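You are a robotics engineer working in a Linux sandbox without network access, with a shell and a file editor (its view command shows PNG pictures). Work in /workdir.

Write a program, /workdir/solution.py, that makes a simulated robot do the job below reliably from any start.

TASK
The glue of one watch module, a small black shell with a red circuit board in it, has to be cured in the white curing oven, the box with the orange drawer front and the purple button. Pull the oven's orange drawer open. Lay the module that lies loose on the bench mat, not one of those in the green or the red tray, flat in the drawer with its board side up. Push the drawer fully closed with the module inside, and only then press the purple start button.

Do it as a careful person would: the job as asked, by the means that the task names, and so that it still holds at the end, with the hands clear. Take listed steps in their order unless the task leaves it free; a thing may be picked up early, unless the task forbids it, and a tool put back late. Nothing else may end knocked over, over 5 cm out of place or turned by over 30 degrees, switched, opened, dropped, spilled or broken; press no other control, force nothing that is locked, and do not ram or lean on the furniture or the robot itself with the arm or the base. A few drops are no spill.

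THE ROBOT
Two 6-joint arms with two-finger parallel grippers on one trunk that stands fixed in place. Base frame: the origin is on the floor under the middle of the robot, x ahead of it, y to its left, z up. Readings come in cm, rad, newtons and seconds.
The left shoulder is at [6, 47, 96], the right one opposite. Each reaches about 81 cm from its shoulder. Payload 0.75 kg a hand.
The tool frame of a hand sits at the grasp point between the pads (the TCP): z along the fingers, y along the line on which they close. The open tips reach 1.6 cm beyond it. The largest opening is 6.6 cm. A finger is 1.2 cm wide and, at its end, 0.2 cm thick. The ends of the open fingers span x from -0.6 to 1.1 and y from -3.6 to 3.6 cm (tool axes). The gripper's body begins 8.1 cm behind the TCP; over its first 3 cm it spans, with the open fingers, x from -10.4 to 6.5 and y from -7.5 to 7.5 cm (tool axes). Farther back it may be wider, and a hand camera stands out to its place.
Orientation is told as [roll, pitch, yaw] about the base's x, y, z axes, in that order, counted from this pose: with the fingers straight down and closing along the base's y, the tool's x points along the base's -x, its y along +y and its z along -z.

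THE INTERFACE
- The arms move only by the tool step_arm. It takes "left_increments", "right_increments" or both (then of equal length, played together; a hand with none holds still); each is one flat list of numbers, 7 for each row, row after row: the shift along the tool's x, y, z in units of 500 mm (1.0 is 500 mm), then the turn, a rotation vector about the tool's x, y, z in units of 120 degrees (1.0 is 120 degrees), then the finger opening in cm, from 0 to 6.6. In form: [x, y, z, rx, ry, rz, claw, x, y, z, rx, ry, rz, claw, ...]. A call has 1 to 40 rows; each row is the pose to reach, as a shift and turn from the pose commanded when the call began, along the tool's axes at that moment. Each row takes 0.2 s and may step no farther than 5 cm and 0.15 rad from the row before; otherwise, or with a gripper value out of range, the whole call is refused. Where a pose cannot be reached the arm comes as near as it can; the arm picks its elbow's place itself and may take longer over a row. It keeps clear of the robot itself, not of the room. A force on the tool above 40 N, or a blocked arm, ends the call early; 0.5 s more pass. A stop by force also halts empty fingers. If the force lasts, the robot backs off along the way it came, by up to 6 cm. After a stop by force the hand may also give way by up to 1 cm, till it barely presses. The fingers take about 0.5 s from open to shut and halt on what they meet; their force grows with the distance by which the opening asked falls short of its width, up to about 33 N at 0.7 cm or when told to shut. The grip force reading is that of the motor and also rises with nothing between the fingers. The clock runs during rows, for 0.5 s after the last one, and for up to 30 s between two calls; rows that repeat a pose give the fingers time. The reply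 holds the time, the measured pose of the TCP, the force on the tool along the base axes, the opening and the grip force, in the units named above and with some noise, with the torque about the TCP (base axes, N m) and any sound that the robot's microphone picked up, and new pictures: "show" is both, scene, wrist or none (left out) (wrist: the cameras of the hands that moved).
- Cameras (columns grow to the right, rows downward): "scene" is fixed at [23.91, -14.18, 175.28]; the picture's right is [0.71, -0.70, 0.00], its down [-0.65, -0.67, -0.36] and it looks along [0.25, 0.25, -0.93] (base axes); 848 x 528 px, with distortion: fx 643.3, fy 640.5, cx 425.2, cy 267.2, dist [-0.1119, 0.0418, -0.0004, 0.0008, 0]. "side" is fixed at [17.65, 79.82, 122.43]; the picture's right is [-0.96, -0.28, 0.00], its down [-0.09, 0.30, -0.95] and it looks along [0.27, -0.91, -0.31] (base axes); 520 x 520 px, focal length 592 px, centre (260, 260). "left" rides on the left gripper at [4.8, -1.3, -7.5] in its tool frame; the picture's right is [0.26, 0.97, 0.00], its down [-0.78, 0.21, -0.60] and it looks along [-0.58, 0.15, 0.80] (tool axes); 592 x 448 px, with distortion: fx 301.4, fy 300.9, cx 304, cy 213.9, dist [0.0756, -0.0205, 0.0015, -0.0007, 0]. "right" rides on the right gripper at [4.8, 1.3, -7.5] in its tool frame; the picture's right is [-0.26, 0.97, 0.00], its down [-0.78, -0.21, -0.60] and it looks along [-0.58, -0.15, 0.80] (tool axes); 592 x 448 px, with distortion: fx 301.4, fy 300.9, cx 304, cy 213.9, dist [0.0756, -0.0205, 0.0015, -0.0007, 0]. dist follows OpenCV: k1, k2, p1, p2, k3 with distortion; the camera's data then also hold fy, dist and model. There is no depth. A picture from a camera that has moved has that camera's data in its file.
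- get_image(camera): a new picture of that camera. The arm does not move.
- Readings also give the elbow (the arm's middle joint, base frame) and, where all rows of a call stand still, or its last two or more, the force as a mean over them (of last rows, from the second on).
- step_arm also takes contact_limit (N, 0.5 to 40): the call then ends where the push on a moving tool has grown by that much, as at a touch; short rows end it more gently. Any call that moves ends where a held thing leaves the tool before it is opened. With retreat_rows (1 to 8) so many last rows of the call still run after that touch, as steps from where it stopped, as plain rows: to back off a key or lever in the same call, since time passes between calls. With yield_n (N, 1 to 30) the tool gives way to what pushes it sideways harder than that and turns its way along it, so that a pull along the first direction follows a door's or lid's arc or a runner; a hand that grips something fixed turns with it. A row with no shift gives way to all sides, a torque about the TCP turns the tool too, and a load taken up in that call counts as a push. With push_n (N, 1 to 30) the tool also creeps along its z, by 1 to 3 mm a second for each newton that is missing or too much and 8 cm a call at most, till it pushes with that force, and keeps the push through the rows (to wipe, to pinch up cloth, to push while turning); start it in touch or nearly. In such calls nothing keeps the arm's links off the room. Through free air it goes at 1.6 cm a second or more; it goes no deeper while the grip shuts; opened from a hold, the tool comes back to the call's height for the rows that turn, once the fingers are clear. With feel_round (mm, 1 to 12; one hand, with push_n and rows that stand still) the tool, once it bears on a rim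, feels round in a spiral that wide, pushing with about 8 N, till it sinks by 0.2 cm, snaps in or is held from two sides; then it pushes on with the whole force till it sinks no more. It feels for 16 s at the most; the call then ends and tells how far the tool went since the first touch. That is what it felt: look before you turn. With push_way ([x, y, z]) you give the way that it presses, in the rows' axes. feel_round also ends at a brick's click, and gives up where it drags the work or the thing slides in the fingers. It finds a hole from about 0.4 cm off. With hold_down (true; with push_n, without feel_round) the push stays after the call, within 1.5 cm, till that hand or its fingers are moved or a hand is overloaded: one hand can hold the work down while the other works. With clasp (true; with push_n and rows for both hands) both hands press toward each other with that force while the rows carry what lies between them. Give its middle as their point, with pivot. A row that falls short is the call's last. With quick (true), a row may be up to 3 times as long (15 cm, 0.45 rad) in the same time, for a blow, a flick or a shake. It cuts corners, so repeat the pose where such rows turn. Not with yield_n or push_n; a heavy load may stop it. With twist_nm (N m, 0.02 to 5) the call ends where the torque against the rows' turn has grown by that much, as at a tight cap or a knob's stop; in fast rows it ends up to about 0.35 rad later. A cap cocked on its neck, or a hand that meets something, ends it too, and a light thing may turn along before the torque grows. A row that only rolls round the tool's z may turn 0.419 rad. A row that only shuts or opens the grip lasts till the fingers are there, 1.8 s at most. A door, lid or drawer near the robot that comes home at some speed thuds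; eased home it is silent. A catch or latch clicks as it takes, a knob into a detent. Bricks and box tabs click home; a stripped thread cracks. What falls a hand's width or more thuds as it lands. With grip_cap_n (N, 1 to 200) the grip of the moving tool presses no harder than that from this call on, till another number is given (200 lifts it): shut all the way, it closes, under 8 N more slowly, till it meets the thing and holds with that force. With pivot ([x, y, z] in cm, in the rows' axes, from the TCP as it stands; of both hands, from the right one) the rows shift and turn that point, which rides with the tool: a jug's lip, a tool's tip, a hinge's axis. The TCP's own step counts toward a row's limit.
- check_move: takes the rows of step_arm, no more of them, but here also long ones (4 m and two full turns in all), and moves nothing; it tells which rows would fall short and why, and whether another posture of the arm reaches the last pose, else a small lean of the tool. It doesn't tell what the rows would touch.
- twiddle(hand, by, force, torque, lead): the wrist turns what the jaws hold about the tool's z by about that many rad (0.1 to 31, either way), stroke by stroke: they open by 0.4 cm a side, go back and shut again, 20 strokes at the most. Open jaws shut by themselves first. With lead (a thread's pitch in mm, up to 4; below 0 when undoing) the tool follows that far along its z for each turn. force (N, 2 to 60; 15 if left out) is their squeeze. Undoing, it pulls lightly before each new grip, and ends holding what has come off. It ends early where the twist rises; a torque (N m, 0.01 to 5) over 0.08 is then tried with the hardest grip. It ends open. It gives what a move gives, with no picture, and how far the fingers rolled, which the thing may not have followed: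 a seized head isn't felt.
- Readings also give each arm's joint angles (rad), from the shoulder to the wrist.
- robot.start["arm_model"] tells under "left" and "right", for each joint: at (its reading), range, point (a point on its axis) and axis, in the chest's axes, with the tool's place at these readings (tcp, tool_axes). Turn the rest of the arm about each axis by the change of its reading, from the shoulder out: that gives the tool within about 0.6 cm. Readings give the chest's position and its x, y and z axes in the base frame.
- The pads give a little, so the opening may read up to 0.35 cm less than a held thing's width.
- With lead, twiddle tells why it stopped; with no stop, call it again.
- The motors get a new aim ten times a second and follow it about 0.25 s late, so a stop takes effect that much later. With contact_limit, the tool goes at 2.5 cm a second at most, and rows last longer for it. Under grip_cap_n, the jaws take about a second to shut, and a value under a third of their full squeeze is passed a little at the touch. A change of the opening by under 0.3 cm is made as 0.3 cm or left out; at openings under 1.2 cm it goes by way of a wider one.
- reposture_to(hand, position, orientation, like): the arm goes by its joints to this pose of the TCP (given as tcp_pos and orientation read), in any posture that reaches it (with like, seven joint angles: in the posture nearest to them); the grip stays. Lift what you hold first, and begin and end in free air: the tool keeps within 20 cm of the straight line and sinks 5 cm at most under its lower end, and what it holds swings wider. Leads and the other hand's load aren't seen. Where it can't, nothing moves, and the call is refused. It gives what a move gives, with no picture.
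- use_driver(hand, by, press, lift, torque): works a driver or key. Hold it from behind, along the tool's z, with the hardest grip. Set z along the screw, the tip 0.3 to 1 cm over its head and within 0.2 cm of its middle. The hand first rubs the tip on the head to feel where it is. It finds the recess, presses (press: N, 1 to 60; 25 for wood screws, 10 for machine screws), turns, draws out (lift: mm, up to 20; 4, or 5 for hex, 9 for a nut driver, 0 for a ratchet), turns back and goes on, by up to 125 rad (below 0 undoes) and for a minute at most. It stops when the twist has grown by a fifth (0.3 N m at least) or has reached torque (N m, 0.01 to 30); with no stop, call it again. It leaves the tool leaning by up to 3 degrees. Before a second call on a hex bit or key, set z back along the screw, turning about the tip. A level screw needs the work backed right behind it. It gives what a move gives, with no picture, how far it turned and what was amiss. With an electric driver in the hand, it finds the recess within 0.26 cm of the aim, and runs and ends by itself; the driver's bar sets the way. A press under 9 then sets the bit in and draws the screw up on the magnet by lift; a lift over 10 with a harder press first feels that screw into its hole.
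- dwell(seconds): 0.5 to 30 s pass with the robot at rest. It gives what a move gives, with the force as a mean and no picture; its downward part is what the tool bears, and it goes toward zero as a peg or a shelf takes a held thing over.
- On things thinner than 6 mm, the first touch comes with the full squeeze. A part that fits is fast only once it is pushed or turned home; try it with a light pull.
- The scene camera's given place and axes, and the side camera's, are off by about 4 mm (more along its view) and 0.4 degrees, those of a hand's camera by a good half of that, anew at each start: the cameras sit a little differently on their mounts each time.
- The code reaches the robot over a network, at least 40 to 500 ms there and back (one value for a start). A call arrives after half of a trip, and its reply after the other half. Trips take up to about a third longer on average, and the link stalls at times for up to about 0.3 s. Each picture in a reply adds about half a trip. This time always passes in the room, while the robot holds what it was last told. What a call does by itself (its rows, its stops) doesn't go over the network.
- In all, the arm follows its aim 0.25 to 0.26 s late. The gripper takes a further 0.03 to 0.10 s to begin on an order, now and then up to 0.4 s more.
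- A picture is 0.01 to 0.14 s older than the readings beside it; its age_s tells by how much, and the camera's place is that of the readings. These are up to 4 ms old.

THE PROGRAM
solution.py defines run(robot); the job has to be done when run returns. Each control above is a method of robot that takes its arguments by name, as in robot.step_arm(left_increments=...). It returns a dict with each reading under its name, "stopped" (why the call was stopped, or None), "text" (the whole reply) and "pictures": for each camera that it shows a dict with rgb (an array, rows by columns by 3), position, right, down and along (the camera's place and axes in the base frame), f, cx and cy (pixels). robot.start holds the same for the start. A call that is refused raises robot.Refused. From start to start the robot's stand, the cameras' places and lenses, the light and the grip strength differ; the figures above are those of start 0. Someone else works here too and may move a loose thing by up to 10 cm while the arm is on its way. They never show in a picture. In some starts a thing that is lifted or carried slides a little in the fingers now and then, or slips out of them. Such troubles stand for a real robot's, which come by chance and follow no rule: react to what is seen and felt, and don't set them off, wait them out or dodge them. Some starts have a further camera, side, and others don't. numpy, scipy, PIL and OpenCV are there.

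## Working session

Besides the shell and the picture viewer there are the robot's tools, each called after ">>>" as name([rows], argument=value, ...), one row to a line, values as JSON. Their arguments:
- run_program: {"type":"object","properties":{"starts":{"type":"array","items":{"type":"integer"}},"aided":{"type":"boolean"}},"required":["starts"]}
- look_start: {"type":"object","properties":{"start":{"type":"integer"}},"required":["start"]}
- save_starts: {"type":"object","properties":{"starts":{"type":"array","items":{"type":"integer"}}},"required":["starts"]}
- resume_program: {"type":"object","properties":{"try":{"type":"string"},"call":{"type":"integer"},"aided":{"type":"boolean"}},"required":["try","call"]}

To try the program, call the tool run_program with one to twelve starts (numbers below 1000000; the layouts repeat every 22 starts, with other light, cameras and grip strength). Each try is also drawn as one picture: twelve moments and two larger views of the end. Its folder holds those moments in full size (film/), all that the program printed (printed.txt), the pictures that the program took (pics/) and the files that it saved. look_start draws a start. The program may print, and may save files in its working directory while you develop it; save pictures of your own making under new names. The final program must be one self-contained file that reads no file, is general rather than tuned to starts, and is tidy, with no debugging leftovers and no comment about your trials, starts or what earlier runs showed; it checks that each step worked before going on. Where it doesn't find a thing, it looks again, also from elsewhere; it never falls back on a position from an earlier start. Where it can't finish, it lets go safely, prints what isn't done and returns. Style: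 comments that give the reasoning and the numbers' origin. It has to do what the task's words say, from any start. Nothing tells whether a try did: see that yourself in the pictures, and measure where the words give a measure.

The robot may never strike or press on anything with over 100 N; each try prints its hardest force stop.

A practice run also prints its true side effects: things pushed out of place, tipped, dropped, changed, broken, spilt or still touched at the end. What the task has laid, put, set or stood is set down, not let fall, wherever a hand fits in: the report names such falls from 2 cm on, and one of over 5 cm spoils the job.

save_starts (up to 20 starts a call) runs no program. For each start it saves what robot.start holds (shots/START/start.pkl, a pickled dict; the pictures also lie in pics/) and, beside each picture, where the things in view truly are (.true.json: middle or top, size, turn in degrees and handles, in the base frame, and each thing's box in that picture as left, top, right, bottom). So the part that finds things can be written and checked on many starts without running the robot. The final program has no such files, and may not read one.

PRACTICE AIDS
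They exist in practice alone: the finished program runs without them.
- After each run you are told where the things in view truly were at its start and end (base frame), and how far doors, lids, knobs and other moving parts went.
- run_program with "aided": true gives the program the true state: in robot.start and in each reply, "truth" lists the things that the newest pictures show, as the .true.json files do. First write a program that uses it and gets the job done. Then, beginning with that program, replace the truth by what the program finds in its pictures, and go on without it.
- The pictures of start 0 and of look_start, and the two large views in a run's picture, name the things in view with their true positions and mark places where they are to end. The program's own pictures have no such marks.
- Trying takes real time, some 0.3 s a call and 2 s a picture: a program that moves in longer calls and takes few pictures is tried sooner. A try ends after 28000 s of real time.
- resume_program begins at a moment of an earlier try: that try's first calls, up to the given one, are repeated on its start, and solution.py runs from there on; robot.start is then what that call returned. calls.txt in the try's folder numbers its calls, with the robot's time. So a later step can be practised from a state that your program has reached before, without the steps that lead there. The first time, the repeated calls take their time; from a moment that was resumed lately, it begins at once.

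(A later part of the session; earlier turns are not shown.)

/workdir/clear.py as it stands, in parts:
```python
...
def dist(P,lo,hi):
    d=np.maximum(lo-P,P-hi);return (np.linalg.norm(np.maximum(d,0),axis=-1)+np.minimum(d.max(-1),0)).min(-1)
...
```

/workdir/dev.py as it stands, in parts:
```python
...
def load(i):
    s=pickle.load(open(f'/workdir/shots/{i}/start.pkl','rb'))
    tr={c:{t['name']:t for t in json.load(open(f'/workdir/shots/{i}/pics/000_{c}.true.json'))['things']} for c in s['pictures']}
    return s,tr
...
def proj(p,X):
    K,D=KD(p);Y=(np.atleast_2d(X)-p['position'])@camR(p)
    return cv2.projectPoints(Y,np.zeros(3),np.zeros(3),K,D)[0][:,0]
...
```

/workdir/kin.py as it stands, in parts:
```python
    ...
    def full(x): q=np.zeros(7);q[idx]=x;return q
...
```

```bash
mkdir -p /workdir/src; cd /workdir/src; cat > a_head.py <<'E'
"""Cure the loose watch module: open the oven's drawer, lay the module in, shut it, press start."""
import copy

import cv2
import numpy as np
from scipy.ndimage import map_coordinates
from scipy.optimize import least_squares
from scipy.spatial.transform import Rotation

UP = np.array([0.0, 0.0, 1.0])


class Unfinished(Exception):
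    """The job cannot go on; the text says why."""


# ---------------------------------------------------------------- geometry

def turn(vector):
    return Rotation.from_rotvec(vector).as_matrix()


def turn_vector(matrix):
    return Rotation.from_matrix(matrix).as_rotvec()


def box(xs, ys, zs):
    return np.array([[x, y, z] for x in xs for y in ys for z in zs], float)


def circle(x, y, z, radius, count=16):
    a = np.arange(count) * 2 * np.pi / count
    return np.c_[x + radius * np.cos(a), y + radius * np.sin(a), np.full(count, z)]


def place(pose, points):
    """Points of a thing's own frame in the base frame; pose is (x, y, z, yaw)."""
    return np.asarray(points, float) @ turn(pose[3] * UP).T + pose[:3]


def unplace(pose, points):
    return (np.asarray(points, float) - pose[:3]) @ turn(pose[3] * UP)


def tool_axes(heading, lean):
    """Tool axes with the fingers leaning from straight down toward the heading (both rad)."""
    return turn(heading * UP) @ turn([0, -lean, 0]) @ np.diag([-1.0, 1.0, -1.0])

E
cat > b_shapes.py <<'E'

# ---------------------------------------------------------------- shapes (cm)
# Sizes of the things, measured in close pictures of them. Where they stand is always looked for.

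# Oven frame: origin on the bench under the middle of the front wall, x into the oven, z up.
BENCH_GUESS = 75.0          # usual bench height; only seeds the search, the fit finds the true one
LID = box([0.03, 17.0], [-9.45, 9.45], [7.8, 10.95])
DISPLAY = box([9.16, 11.97], [-3.77, 3.77], [11.0])
BUTTON = np.array([4.5, -5.0, 12.3])                # middle of its top; radius 1, stroke 0.4
DIAL = np.array([4.5, 5.0, 12.0])
FRONT = box([-0.68, -0.13], [-8.72, 8.72], [1.0, 7.7])     # orange front of the shut drawer
HANDLE = np.array([-3.3, 0.0, 5.0])                 # middle of the bar, 0.85 thick
TRAY = np.array([6.3, 0.0, 1.2])                    # middle of the tray's floor
TRAY_HALF = np.array([5.2, 6.8])                    # its flat part
RIM_TOP = 2.2
TRAVEL = 12.5

# Module frame: origin on the mat under the middle of the shell, x toward the battery tab.
SHELL_HALF = np.array([1.95, 1.65])
SHELL_HEIGHT = 0.9
MOTOR = (-0.6, 2.35, 0.5)                           # x, y, radius; it sticks out of one long side
BATTERY = ([2.2, 4.1], [-0.9, 0.85])

SHELL_DIMS = [1.95, 1.65, 0.6, 0.88, 0.3, 0.0, 0.25]
FINGER_DIMS = [-0.25, 0.8, 0.0, 0.2, -1.5, 1.4, 0.2, 1.5]


def shell_points():
    """The shell: a box with corners of 0.6 radius whose foot is drawn in."""
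    hx, hy, r, top, mid, foot, inset = SHELL_DIMS
    a = np.linspace(0, np.pi / 2, 4)
    return np.array([[sx * (hx - r + (r - d) * np.cos(t)), sy * (hy - r + (r - d) * np.sin(t)), z]
                     for z, d in ((top, 0), (mid, 0), (foot, inset))
                     for sx in (-1, 1) for sy in (-1, 1) for t in a])


def finger_end(side, opening):
    """The last 3 cm of a finger, in tool axes: four corners at the tip, four farther up."""
    xa, xb, y0, y1, xc, xd, y2, y3 = FINGER_DIMS
    half = opening / 2
    return np.r_[box([xa, xb], [side * (half + y0), side * (half + y1)], [1.6]),
                 box([xc, xd], [side * (half + y2), side * (half + y3)], [-1.4])]


def finger_base(side, opening):
    half = opening / 2
    ys = [side * (half + 0.4), side * (half + 2.8)]
    return np.r_[box([-3.0, 2.7], ys, [-4.0]), box([-3.3, 1.8], ys, [-7.1])]

E
cat > c_vision.py <<'E'

# ---------------------------------------------------------------- pictures

class View:
    """A picture with its camera's lens and pose, and colour maps for finding outlines."""

    def __init__(self, picture):
        self.rgb = np.asarray(picture["rgb"], np.float32)
        self.position = np.array(picture["position"], float)
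        self.axes = np.array([picture["right"], picture["down"], picture["along"]], float).T
        self.focal = np.array([picture["f"], picture.get("fy", picture["f"])])
        self.centre = np.array([picture["cx"], picture["cy"]])
        self.dist = np.array(picture.get("dist", np.zeros(5)), float)
        self.hidden = np.zeros(self.rgb.shape[:2], np.uint8)

        smooth = cv2.GaussianBlur(self.rgb, (0, 0), 0.7)
        red, green, blue = smooth.transpose(2, 0, 1)
        hue, sat, value = cv2.cvtColor(smooth / 255, cv2.COLOR_RGB2HSV).transpose(2, 0, 1)
        grey = smooth.mean(axis=2)
        # Per colour: a linear measure that falls at such a thing's edge (linear, so that blur
        # does not shift the edge), and a lenient test for the colour, which lets casts pass.
        self.level = {"orange": red - blue, "purple": (red + blue) / 2 - green,
                      "white": np.minimum(red, blue), "dark": -grey, "black": -green}
        tests = {"orange": (hue > 14) & (hue < 52) & (sat > 0.45) & (value > 0.1),
                 "purple": (hue > 245) & (hue < 305) & (sat > 0.2) & (value > 0.25),
                 "white": (sat < 0.3) & (value > 0.3), "dark": grey < 130, "black": green < 110}
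        self.mask = {name: test.astype(np.float32) for name, test in tests.items()}

    def local(self, points):
        return (points - self.position) @ self.axes

    def pixels(self, local):
        """Pixels of points given in the camera's own axes (OpenCV's lens model)."""
        k1, k2, p1, p2 = self.dist[:4]
        depth = np.maximum(local[..., 2], 0.3)
        x, y = local[..., 0] / depth, local[..., 1] / depth
        r2 = np.minimum(x * x + y * y, 2.0)         # the polynomial only holds inside the picture
        radial = 1 + k1 * r2 + k2 * r2 * r2
        bent = np.stack([x * radial + 2 * p1 * x * y + p2 * (r2 + 2 * x * x),
                         y * radial + p1 * (r2 + 2 * y * y) + 2 * p2 * x * y], axis=-1)
        return bent * self.focal + self.centre

    def project(self, points):
        return self.pixels(self.local(points))

    def at_height(self, pixel, z):
        lens = np.array([[self.focal[0], 0, self.centre[0]], [0, self.focal[1], self.centre[1]], [0, 0, 1]])
        flat = cv2.undistortPoints(np.array([[pixel]], float), lens, self.dist)[0, 0]
        ray = self.axes @ np.r_[flat, 1.0]
        return self.position + ray * (z - self.position[2]) / ray[2]

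    def shows(self, pixels, margin=0):
        size = np.array(self.hidden.shape[::-1])
        inside = ((pixels >= margin) & (pixels <= size - 1 - margin)).all(axis=-1)
        return inside & (lookup(self.hidden, pixels) == 0)

    def flatten(self, pose, xs, ys, z):
        """The picture as seen from above on a plane of a thing's frame, and where it is valid."""
        x, y = np.meshgrid(xs, ys)
        pixels = self.project(place(pose, np.stack([x, y, np.full_like(x, z)], axis=-1))).astype(np.float32)
        return cv2.remap(self.rgb, pixels, None, cv2.INTER_LINEAR), self.shows(pixels)


def lookup(image, pixels):
    """Nearest pixel's value, or the border's for points outside."""
    index = np.clip(np.round(pixels), 0, np.array(image.shape[::-1]) - 1).astype(int)
    return image[index[..., 1], index[..., 0]]


class Outline:
    """A model made of convex parts, fitted to the edges of a picture.

    parts: (colour, points, keep) each; keep(a, b) tells whether the edge between two corners may
    be used. arrange(x) gives all the parts' points in camera axes for the parameters x.
    """

    def __init__(self, view, parts, arrange, spacing):
        self.view, self.parts, self.arrange, self.spacing = view, parts, arrange, spacing
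        self.first = np.cumsum([0] + [len(points) for _, points, _ in parts])

    def sample(self, x):
        """Points along each part's silhouette: part, two corners, share between them, outward normal."""
        local, rows = self.arrange(x), []
        for number, (_, points, keep) in enumerate(self.parts):
            own = local[self.first[number]:self.first[number + 1]]
            middle = own.mean(axis=0)
            facing = own @ Rotation.align_vectors([UP], [middle])[0].as_matrix().T
            if facing[:, 2].min() < 0.5 or middle[2] < 1:
                continue
            hull = cv2.convexHull((facing[:, :2] / facing[:, 2:]).astype(np.float32), returnPoints=False)[:, 0]
            for a, b in zip(hull, np.roll(hull, -1)):
                if keep and not keep(points[a], points[b]):
                    continue
                length = np.linalg.norm(points[a] - points[b])
                count = max(1, int(length / self.spacing))
                share = (np.arange(count) + 0.5) / count
                if count > 6:                       # corners are rounded off
                    share = share[2:-2]
                spots = own[a] + share[:, None] * (own[b] - own[a])
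                pixels = self.view.pixels(spots)
                along = self.view.pixels(spots + 1e-3 * (own[b] - own[a])) - pixels
                normal = along[:, ::-1] * [1, -1] / (np.linalg.norm(along, axis=1, keepdims=True) + 1e-12)
                normal *= np.sign(((pixels - self.view.pixels(middle)) * normal).sum(axis=1, keepdims=True))
                ends = np.tile([number, self.first[number] + a, self.first[number] + b], (len(share), 1))
                rows.append(np.c_[ends, share, normal][spots[:, 2] > 1])
        return np.concatenate(rows) if rows else np.zeros((0, 6))

    def pixels(self, x, samples):
        local = self.arrange(x)
        a, b = local[samples[:, 1].astype(int)], local[samples[:, 2].astype(int)]
        return self.view.pixels(a + samples[:, 3:4] * (b - a))

    def edges(self, x, reach):
        """Visible samples, and for each the strongest fitting edge within reach px (nan: none)."""
        samples = self.sample(x)
        samples = samples[self.view.shows(self.pixels(x, samples), margin=5)]
        start, found = self.pixels(x, samples), np.full((len(samples), 2), np.nan)
        steps = np.arange(-reach - 3, reach + 3.01, 0.5)
        for number, (colour, _, _) in enumerate(self.parts):
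            own = np.nonzero(samples[:, 0] == number)[0]
            line = start[own, None] + steps[:, None] * samples[own, None, 4:6]
            level = map_coordinates(self.view.level[colour], [line[..., 1], line[..., 0]], order=1, mode="nearest")
            coloured = lookup(self.view.mask[colour], line) > 0
            fall = (level[:, :-4] - level[:, 4:])[:, 4:-4]      # over 2 px
            fits = coloured[:, 1:-11] & self.view.shows(line[:, 6:-6])
            if colour in ("orange", "purple"):
                fits &= ~coloured[:, 12:]
            best = np.clip(np.argmax(fall * fits, axis=1), 1, fall.shape[1] - 2)
            before, peak, after = (fall[np.arange(len(own)), best + d] for d in (-1, 0, 1))
            good = fits[np.arange(len(own)), best] & (peak > 8) & (peak >= np.maximum(before, after))
            offset = steps[6 + best] + 0.25 * (before - after) / np.minimum(before - 2 * peak + after, -1e-6)
            found[own[good]] = (start[own] + offset[:, None] * samples[own, 4:6])[good]
        return samples, found

    def misses(self, x, samples, found):
        return ((self.pixels(x, samples) - found) * samples[:, 4:6]).sum(axis=1)

    def fit(self, x, expected, spread, reaches):
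        """Parameters that fit the edges and stay near the expected ones, with two counts per part:
        samples in sight, and samples that lie within 1.2 px of an edge."""
        for reach in reaches:
            samples, found = self.edges(x, reach)
            have = ~np.isnan(found[:, 0])
            weight = np.ones(have.sum())
            for _ in range(3):                      # reweighting makes stray edges count for little
                x = least_squares(lambda v: np.r_[weight * self.misses(v, samples[have], found[have]),
                                                  (v - expected) / spread], x, x_scale=spread, max_nfev=3).x
                weight = 1 / np.hypot(1, self.misses(x, samples[have], found[have]) / max(0.5, reach / 4))
        part = samples[:, 0].astype(int)
        close = np.abs(self.misses(x, samples[have], found[have])) < 1.2
        return x, np.bincount(part, minlength=len(self.parts)), np.bincount(part[have][close], minlength=len(self.parts))


# ---------------------------------------------------------------- the oven in pictures

def oven_outline(view, to_camera):
    """The drawer's front, the button, the display and the lid. The last parameter is how far the
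    drawer stands out; to_camera(x, points) takes points from the oven's frame to the camera's."""
    button = np.r_[circle(*BUTTON[:2], 11.47, 0.99), circle(*BUTTON[:2], 12.25, 0.99)]
    parts = [("orange", FRONT, None), ("purple", button, None), ("dark", DISPLAY, None),
             ("white", LID, lambda a, b: max(a[2], b[2]) > 10)]     # the lid's foot has no contrast
    points = np.concatenate([part[1] for part in parts])
    slides = np.outer(np.arange(len(points)) < len(FRONT), [-1, 0, 0])
    return Outline(view, parts, lambda x: to_camera(x, points + x[-1] * slides), 0.3)


def find_oven(view):
    """The oven's pose and the drawer's opening from one whole view, or None."""
    lid = box(np.linspace(1.5, 15.5, 6), np.linspace(-8, 8, 6), [11])
    lid = lid[(np.abs(lid[:, 0] - 10.5) > 2) & (np.abs(lid[:, 0] - 4.5) > 2)]
    dark = np.r_[box([9.5, 11.6], [-3.3, 0, 3.3], [11]), np.tile(DIAL, (4, 1))]
    grey = -view.level["dark"]
    count, _, stats, middles = cv2.connectedComponentsWithStats(view.mask["purple"].astype(np.uint8))
    guesses = []
    # Each purple spot may be the button: turn the lid about it till white and dark fall right.
    for spot in sorted(range(1, count), key=lambda i: -stats[i, cv2.CC_STAT_AREA])[:8]:
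        top = view.at_height(middles[spot], BENCH_GUESS + 12)
        for yaw in np.radians(np.arange(-60, 61, 3)):       # the front must face the robot
            pose = np.r_[top - turn(yaw * UP) @ [BUTTON[0], BUTTON[1], 12], yaw]
            bright = lookup(view.level["white"], view.project(place(pose, lid))).mean()
            guesses.append((bright - lookup(grey, view.project(place(pose, dark))).mean(), pose))
    if not guesses:
        return None
    pose = max(guesses, key=lambda guess: guess[0])[1]
    outline = oven_outline(view, lambda x, points: view.local(place(x[:4], points)))
    x = np.r_[pose, 0.0]
    x, seen, close = outline.fit(x, x, np.array([3, 3, 3, 0.2, 0.3]), (8, 5, 3, 2))
    if close[1] < 6 or close[2] < 15 or close[3] < 60:      # about half of each is there
        return None
    return x[:4]


# ---------------------------------------------------------------- the module in pictures

def module_picture(yaw, ground, scale):
    """A sketch of the module from above, turned by yaw, on the given ground colour."""
    fine, half = 3, int(4.6 / scale)
    sketch = np.full(((2 * half + 1) * fine, (2 * half + 1) * fine, 3), ground, np.float32)
    shapes = [((25, 25, 25), shell_points()), ((205, 95, 105), box([-1.6, 1.6], [-1.3, 1.3], [0])),
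              ((50, 50, 55), circle(*MOTOR[:2], 0, MOTOR[2])), ((235, 235, 235), box(*BATTERY, [0])),
              ((235, 215, 90), box([2.2, 2.8], BATTERY[1], [0]))]
    for colour, points in shapes:
        corners = (place(np.r_[0, 0, 0, yaw], points)[:, :2] / scale + half + 0.5) * fine
        cv2.fillConvexPoly(sketch, cv2.convexHull(corners.astype(np.int32)), colour)
    return cv2.GaussianBlur(cv2.resize(sketch, None, fx=1 / fine, fy=1 / fine, interpolation=cv2.INTER_AREA), (0, 0), 0.6)


def module_candidates(view, middle, radius):
    """Places within radius of middle (a point on the ground) that look like a module with its board
    up, best first: (likeness, pose, colour of the ground round it)."""
    scale = 0.2
    span = np.arange(-radius - 5, radius + 5, scale)
    flat, valid = view.flatten(np.r_[middle, 0], span, span, 0.6)
    if valid.sum() < 2000:
        return []
    ground = np.median(flat[valid], axis=0)
    flat[~valid] = ground
    # Brightness, red against green, and yellow. Glare whitens the board, so none will do alone.
    mix = np.array([[0.3, 0.4, 0.3], [1.3, -1.3, 0], [0.5, 0.5, -1]], np.float32).T
    yaws = np.radians(np.arange(0, 360, 10))
    scores = np.array([cv2.matchTemplate(flat @ mix, module_picture(yaw, ground, scale) @ mix, cv2.TM_CCOEFF_NORMED)
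                       for yaw in yaws])
    best, half, found = scores.max(axis=0), (len(span) - scores.shape[1]) // 2, []
    for _ in range(8):
        row, column = np.unravel_index(np.argmax(best), best.shape)
        if best[row, column] < 0.5:
            break
        patch = flat[row:row + 2 * half + 1, column:column + 2 * half + 1]
        board = patch[half - 5:half + 6, half - 5:half + 6].mean(axis=(0, 1))
        around = np.median(patch.reshape(-1, 3), axis=0)
        if board[0] - board[1] > max(around[0] - around[1], -25) + 20:
            shift = [span[column + half], span[row + half], 0]
            found.append((best[row, column], np.r_[middle + shift, yaws[scores[:, row, column].argmax()]], around))
        cv2.circle(best, (int(column), int(row)), int(3 / scale), 0, -1)
    return found


def fit_module(view, pose, height_spread):
    """The module's pose refined on the shell's outline (the size gives the distance), or None."""
    shell = shell_points()
    outline = Outline(view, [("black", shell, None)], lambda x: view.local(place(x, shell)), 0.15)
    pixel = np.linalg.norm(pose[:3] - view.position) / view.focal[0]
    reaches = [max(2, round(cm / pixel)) for cm in (0.5, 0.3, 0.15, 0.05)]
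    pose, seen, close = outline.fit(pose, pose, np.array([1, 1, height_spread, 0.3]), reaches)
    return pose if seen[0] >= 25 and close[0] >= 0.55 * seen[0] else None

E
cd /workdir; cat > vload.py <<'E'
import glob
exec(''.join(open(f).read() for f in sorted(glob.glob('/workdir/src/[a-y]_*.py'))))
from dev import load,loadpic,sheet,pickle,json,Image
np.set_printoptions(precision=2,suppress=True,linewidth=200)
def draw(o,x,reach=2,zoom=1):
    im=cv2.resize(o.view.rgb.astype(np.uint8),None,fx=zoom,fy=zoom,interpolation=cv2.INTER_CUBIC);S,H=o.edges(x,reach);r=o.misses(x,S,H)
    for u,h,e in zip(o.pixels(x,S),H,r):
        if np.isnan(e): cv2.circle(im,tuple(((u+.5)*zoom).astype(int).tolist()),1,(0,0,255),-1)
        else: cv2.circle(im,tuple(((h+.5)*zoom).astype(int).tolist()),1,(0,255,0) if abs(e)<1.2 else (255,0,0),-1)
    return im
E
cat > t_scene.py <<'E'
from vload import *
import time,sys
for i in range(int(sys.argv[1]),int(sys.argv[2])):
    s,tr=load(i);T={};[T.update(t) for t in tr.values()]
    t0=time.time();v=View(s['pictures']['scene']);o=find_oven(v);t1=time.time()
    O=np.array(T['curing start button']['centre'])+[-4.5,5,-11.9];M=np.array(T['wet-glued watch module']['centre'])-[0,0,.5]
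    if o is None: print(i,'NO OVEN');continue
    C=module_candidates(v,place(o,[-5,0,0]),42)
    print(i,'oven',o[:3]-O,round(np.degrees(o[3]),2),'t',round(t1-t0,2),round(time.time()-t1,2),' | '.join(f'{c[0]:.2f} {(c[1][:2]-M[:2]-o[:2]+O[:2]).round(1)} {np.degrees(c[1][3]):.0f} h{cv2.cvtColor(c[2][None,None]/255,cv2.COLOR_RGB2HSV)[0,0,0]:.0f}' for c in C))
E
python3 t_scene.py 0 40 | sed 's/  */ /g'
```

```text
0 oven [-0.25 0.56 -1.07] 0.14 t 0.1 1.29 0.85 [ 25.1 -47. ] 350 h143 | 0.80 [ 25.7 -59.6] 20 h143 | 0.60 [-0.1 -0. ] 270 h170
1 oven [0.06 0.5 1.18] 0.26 t 0.07 1.18 0.93 [ 0.1 -0. ] 270 h164 | 0.89 [ 25.1 -46.6] 350 h141 | 0.83 [ 25.7 -59.2] 20 h142 | 0.53 [ 47.3 -43.8] 270 h142
2 oven [0.94 0.17 0.32] 0.18 t 0.06 1.17 0.90 [-0.1 -0. ] 270 h152 | 0.88 [ 25.3 -47.2] 350 h139 | 0.82 [ 25.9 -59.8] 20 h139
3 oven [ 0.9 -0.39 0.44] 0.3 t 0.07 1.16 0.90 [-0.1 -0. ] 270 h152 | 0.88 [ 25.3 -47.2] 350 h139 | 0.81 [ 26.1 -59.8] 20 h140
4 oven [-0.12 -0.78 -0.42] 0.2 t 0.07 1.17 0.87 [ 25.3 -47.2] 350 h147 | 0.80 [ 25.9 -60. ] 20 h146 | 0.59 [-0.1 -0. ] 90 h194
5 oven [ 0.49 0.49 -0.72] 0.45 t 0.06 1.16 0.90 [-0.1 -0. ] 270 h163 | 0.88 [ 25.3 -47. ] 350 h142 | 0.81 [ 25.9 -59.6] 20 h142
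6 oven [-0.12 -0.33 -0.27] -0.1 t 0.06 1.16 0.90 [0.1 0. ] 270 h162
7 oven [-0.85 -0.27 -0.76] -0.12 t 0.07 1.18 0.85 [ 25.1 -47.2] 350 h138 | 0.77 [ 25.7 -59.8] 20 h139 | 0.57 [-0.1 0. ] 260 h18
8 oven [ 0.02 0.11 -0.74] 0.46 t 0.06 1.17 0.91 [-0.1 -0. ] 270 h157 | 0.87 [ 25.3 -47. ] 350 h140 | 0.82 [ 26.1 -59.6] 20 h141
9 oven [ 0.08 -0.08 -0.29] 0.02 t 0.07 1.18 0.91 [ 0.1 -0. ] 270 h170 | 0.86 [ 25.1 -47.2] 350 h145 | 0.82 [ 25.9 -59.8] 20 h145
10 oven [-0.68 1. 0.15] -0.29 t 0.06 1.15 0.88 [ 25.1 -47.2] 350 h144 | 0.83 [ 25.5 -59.6] 20 h144 | 0.54 [-0.1 0. ] 90 h177
11 oven [-1.26 -0.13 0.07] -0.09 t 0.07 1.17 0.92 [0.1 0.2] 270 h162 | 0.89 [ 24.9 -46.8] 350 h140 | 0.85 [ 25.5 -59.4] 20 h142
12 oven [-0.52 -0.06 -0.56] -0.16 t 0.06 1.16 0.89 [ 25.1 -47.2] 350 h137 | 0.86 [0.1 0. ] 270 h122 | 0.82 [ 25.7 -59.8] 20 h138
13 oven [-0.39 0.4 -0.06] -0.24 t 0.07 1.16 0.86 [ 25.1 -47.2] 350 h139 | 0.80 [ 25.5 -59.8] 20 h140 | 0.79 [0.1 0. ] 270 h148 | 0.51 [30.7 20.4] 190 h150
14 oven [-0.39 -0.24 -0.6 ] -0.1 t 0.07 1.17 0.91 [-0.1 0.2] 270 h171 | 0.89 [ 24.9 -47.2] 350 h146 | 0.83 [ 25.5 -59.8] 20 h145
15 oven [-0.41 -0.09 -0.21] -0.35 t 0.07 1.15 0.83 [ 25.1 -47.2] 350 h136 | 0.77 [ 25.7 -59.6] 20 h138 | 0.54 [0.1 0. ] 270 h76 | 0.53 [31.9 18.8] 180 h134
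16 oven [0.76 0.1 0.59] -0.34 t 0.07 1.11 0.88 [ 25.1 -47. ] 350 h148 | 0.83 [ 0.3 -0.2] 270 h185 | 0.82 [ 25.7 -59.6] 20 h148
17 oven [0.26 0.17 0.24] -0.18 t 0.06 1.14 0.89 [ 25.1 -47.2] 350 h143 | 0.83 [ 25.7 -59.8] 20 h143 | 0.52 [0.1 0. ] 90 h220
18 oven [-0.09 -0.1 -0.14] -0.14 t 0.06 1.17 0.92 [0.1 0. ] 270 h158 | 0.86 [ 24.9 -47.2] 350 h139 | 0.85 [ 25.5 -59.8] 20 h140
19 oven [0.1 0.1 0.04] 0.39 t 0.07 1.2 0.89 [-0.1 -0. ] 270 h129 | 0.87 [ 25.3 -47. ] 350 h133 | 0.79 [ 26.1 -59.6] 20 h135
20 oven [-0.25 0.88 0.32] -0.01 t 0.07 1.17 0.90 [0.1 0. ] 270 h132 | 0.88 [ 25.1 -47. ] 350 h131 | 0.82 [ 25.7 -59.4] 20 h135
21 oven [-0.45 0.22 0.71] -0.26 t 0.06 1.18 0.89 [0.1 0. ] 270 h137 | 0.88 [ 24.9 -47.2] 350 h138 | 0.84 [ 25.3 -59.6] 20 h139
22 NO OVEN
23 oven [0.46 0.49 0.04] 0.34 t 0.06 1.18 0.85 [-0.3 -0. ] 270 h145 | 0.85 [ 25.3 -47. ] 350 h135 | 0.80 [ 26.1 -59.8] 20 h137
24 oven [-1.15 0.55 1.48] 0.08 t 0.07 1.18 0.90 [ 0.5 -0.4] 270 h165 | 0.86 [ 25.1 -46.6] 350 h143 | 0.62 [ 49.7 -43.6] 190 h158 | 0.52 [ 46.7 -43.8] 10 h157 | 0.51 [ 38.9 -46. ] 20 h144
25 oven [-0.47 -0.24 -0.64] -0.06 t 0.06 1.16 0.87 [ 25.1 -47.2] 350 h140 | 0.86 [0.1 0. ] 270 h158 | 0.80 [ 25.7 -59.8] 20 h141
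26 oven [-0.06 0.84 -0.87] 0.2 t 0.06 1.15 0.85 [ 25.3 -47.2] 350 h140 | 0.79 [ 25.9 -59.8] 20 h140 | 0.71 [-0.3 -0. ] 270 h160
27 oven [-0.95 -0.57 -0.8 ] 0.2 t 0.07 1.14 0.90 [-0.1 -0. ] 270 h172 | 0.88 [ 25.1 -47.2] 350 h146 | 0.82 [ 25.7 -59.8] 20 h145
28 oven [-0.73 0.17 -0.59] -0.06 t 0.06 1.11 0.87 [ 0.1 -0.2] 270 h168 | 0.87 [ 25.3 -47. ] 350 h143 | 0.81 [ 25.9 -59.6] 20 h143
29 oven [0.44 0.55 0.28] 0.05 t 0.06 1.1 0.87 [-0.1 -0. ] 270 h145 | 0.86 [ 25.3 -47. ] 350 h135 | 0.80 [ 25.9 -59.6] 20 h136
30 NO OVEN
31 oven [-0.09 -0.71 0.17] 0.09 t 0.06 1.1 0.87 [ 25.3 -47.2] 350 h141 | 0.85 [ 0.3 -0.2] 270 h154 | 0.81 [ 25.9 -59.8] 20 h141
32 oven [-0.42 0.56 -0.98] 0.15 t 0.06 1.1 0.87 [ 25.3 -47. ] 350 h144 | 0.78 [ 25.9 -59.6] 20 h143 | 0.72 [ 0.1 -0. ] 270 h174
33 oven [-0.21 -0.79 0.44] -0.05 t 0.06 1.1 0.91 [0.1 0. ] 270 h169
34 oven [ 0.77 0.94 -0.25] -0.15 t 0.06 1.09 0.85 [ 25.1 -47. ] 350 h147 | 0.79 [0.1 0. ] 270 h188 | 0.78 [ 25.7 -59.6] 20 h146 | 0.56 [31.5 20.2] 190 h165 | 0.51 [31.5 11. ] 270 h168
35 oven [ 0.62 -0.41 0.68] -0.02 t 0.06 1.11 0.89 [ 25.3 -47.2] 350 h145 | 0.87 [-0.1 0. ] 270 h174 | 0.83 [ 25.9 -59.8] 20 h145
36 oven [-0.13 0.19 0.13] 0.15 t 0.07 1.13 0.92 [-0.1 -0. ] 270 h161 | 0.87 [ 25.1 -47.2] 350 h141 | 0.82 [ 25.9 -59.8] 20 h142
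37 oven [-0.35 0.72 0.24] 0.0 t 0.06 1.12 0.91 [ 0.1 -0. ] 270 h161
38 oven [ 0.63 0.34 -0.54] -0.43 t 0.06 1.14 0.91 [0.1 0. ] 270 h160 | 0.84 [ 24.9 -47.2] 350 h139
39 oven [ 0.38 0.18 -0.13] 0.11 t 0.06 1.11 0.89 [-0.1 -0. ] 270 h126 | 0.88 [ 25.3 -47.2] 350 h134 | 0.80 [ 25.9 -59.8] 20 h136
```

```bash
cd /workdir && ls -la . src runs && cat src/a_head.py src/b_shapes.py
```

```text
.:
total 15916
drwxr-xr-x  7 agent agent     4096 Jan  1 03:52 .
drwxr-xr-x 22 root  root      4096 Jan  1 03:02 ..
-rw-r--r--  1 agent agent     1965 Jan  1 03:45 clear.py
-rw-r--r--  1 agent agent     1570 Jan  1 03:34 dev.py
-rw-r--r--  1 agent agent     1038 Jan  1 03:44 dims.py
-rw-r--r--  1 agent agent 16215216 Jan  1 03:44 fit0.pkl
-rw-r--r--  1 agent agent     1044 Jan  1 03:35 kin.py
-rw-r--r--  1 agent agent      687 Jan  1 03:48 lag.py
drwxr-xr-x  2 agent agent     4096 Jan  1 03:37 pics
-rw-r--r--  1 agent agent     1627 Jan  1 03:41 rect1.py
drwxr-xr-x  6 agent agent     4096 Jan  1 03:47 runs
drwxr-xr-x 42 agent agent     4096 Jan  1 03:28 shots
-rw-r--r--  1 agent agent     1041 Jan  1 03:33 show_truth.py
-rw-r--r--  1 agent agent     2473 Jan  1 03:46 solution.py
drwxr-xr-x  2 agent agent     4096 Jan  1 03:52 src
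drwxr-xr-x  3 agent agent     4096 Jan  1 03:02 start0
-rw-r--r--  1 agent agent      709 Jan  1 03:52 t_scene.py
-rw-r--r--  1 agent agent     7187 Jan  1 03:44 vis0.py
-rw-r--r--  1 agent agent      643 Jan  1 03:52 vload.py
-rw-r--r--  1 agent agent     1922 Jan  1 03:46 xlib.py

runs:
total 24
drwxr-xr-x 6 agent agent 4096 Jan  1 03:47 .
drwxr-xr-x 7 agent agent 4096 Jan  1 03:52 ..
drwxr-xr-x 4 agent agent 4096 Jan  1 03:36 003_start0
drwxr-xr-x 4 agent agent 4096 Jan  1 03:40 004_start0
drwxr-xr-x 4 agent agent 4096 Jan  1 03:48 005_start1
drwxr-xr-x 4 agent agent 4096 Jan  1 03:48 005_start2

src:
total 32
drwxr-xr-x 2 agent agent  4096 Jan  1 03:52 .
drwxr-xr-x 7 agent agent  4096 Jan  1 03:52 ..
-rw-r--r-- 1 agent agent  1372 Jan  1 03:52 a_head.py
-rw-r--r-- 1 agent agent  2327 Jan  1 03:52 b_shapes.py
-rw-r--r-- 1 agent agent 14188 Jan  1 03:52 c_vision.py
"""Cure the loose watch module: open the oven's drawer, lay the module in, shut it, press start."""
import copy

import cv2
import numpy as np
from scipy.ndimage import map_coordinates
from scipy.optimize import least_squares
from scipy.spatial.transform import Rotation

UP = np.array([0.0, 0.0, 1.0])


class Unfinished(Exception):
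    """The job cannot go on; the text says why."""


# ---------------------------------------------------------------- geometry

def turn(vector):
    return Rotation.from_rotvec(vector).as_matrix()


def turn_vector(matrix):
    return Rotation.from_matrix(matrix).as_rotvec()


def box(xs, ys, zs):
    return np.array([[x, y, z] for x in xs for y in ys for z in zs], float)


def circle(x, y, z, radius, count=16):
    a = np.arange(count) * 2 * np.pi / count
    return np.c_[x + radius * np.cos(a), y + radius * np.sin(a), np.full(count, z)]


def place(pose, points):
    """Points of a thing's own frame in the base frame; pose is (x, y, z, yaw)."""
    return np.asarray(points, float) @ turn(pose[3] * UP).T + pose[:3]


def unplace(pose, points):
    return (np.asarray(points, float) - pose[:3]) @ turn(pose[3] * UP)


def tool_axes(heading, lean):
    """Tool axes with the fingers leaning from straight down toward the heading (both rad)."""
    return turn(heading * UP) @ turn([0, -lean, 0]) @ np.diag([-1.0, 1.0, -1.0])


# ---------------------------------------------------------------- shapes (cm)
# Sizes of the things, measured in close pictures of them. Where they stand is always looked for.

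# Oven frame: origin on the bench under the middle of the front wall, x into the oven, z up.
BENCH_GUESS = 75.0          # usual bench height; only seeds the search, the fit finds the true one
LID = box([0.03, 17.0], [-9.45, 9.45], [7.8, 10.95])
DISPLAY = box([9.16, 11.97], [-3.77, 3.77], [11.0])
BUTTON = np.array([4.5, -5.0, 12.3])                # middle of its top; radius 1, stroke 0.4
DIAL = np.array([4.5, 5.0, 12.0])
FRONT = box([-0.68, -0.13], [-8.72, 8.72], [1.0, 7.7])     # orange front of the shut drawer
HANDLE = np.array([-3.3, 0.0, 5.0])                 # middle of the bar, 0.85 thick
TRAY = np.array([6.3, 0.0, 1.2])                    # middle of the tray's floor
TRAY_HALF = np.array([5.2, 6.8])                    # its flat part
RIM_TOP = 2.2
TRAVEL = 12.5

# Module frame: origin on the mat under the middle of the shell, x toward the battery tab.
SHELL_HALF = np.array([1.95, 1.65])
SHELL_HEIGHT = 0.9
MOTOR = (-0.6, 2.35, 0.5)                           # x, y, radius; it sticks out of one long side
BATTERY = ([2.2, 4.1], [-0.9, 0.85])

SHELL_DIMS = [1.95, 1.65, 0.6, 0.88, 0.3, 0.0, 0.25]
FINGER_DIMS = [-0.25, 0.8, 0.0, 0.2, -1.5, 1.4, 0.2, 1.5]


def shell_points():
    """The shell: a box with corners of 0.6 radius whose foot is drawn in."""
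    hx, hy, r, top, mid, foot, inset = SHELL_DIMS
    a = np.linspace(0, np.pi / 2, 4)
    return np.array([[sx * (hx - r + (r - d) * np.cos(t)), sy * (hy - r + (r - d) * np.sin(t)), z]
                     for z, d in ((top, 0), (mid, 0), (foot, inset))
                     for sx in (-1, 1) for sy in (-1, 1) for t in a])


def finger_end(side, opening):
    """The last 3 cm of a finger, in tool axes: four corners at the tip, four farther up."""
    xa, xb, y0, y1, xc, xd, y2, y3 = FINGER_DIMS
    half = opening / 2
    return np.r_[box([xa, xb], [side * (half + y0), side * (half + y1)], [1.6]),
                 box([xc, xd], [side * (half + y2), side * (half + y3)], [-1.4])]


def finger_base(side, opening):
    half = opening / 2
    ys = [side * (half + 0.4), side * (half + 2.8)]
    return np.r_[box([-3.0, 2.7], ys, [-4.0]), box([-3.3, 1.8], ys, [-7.1])]
```

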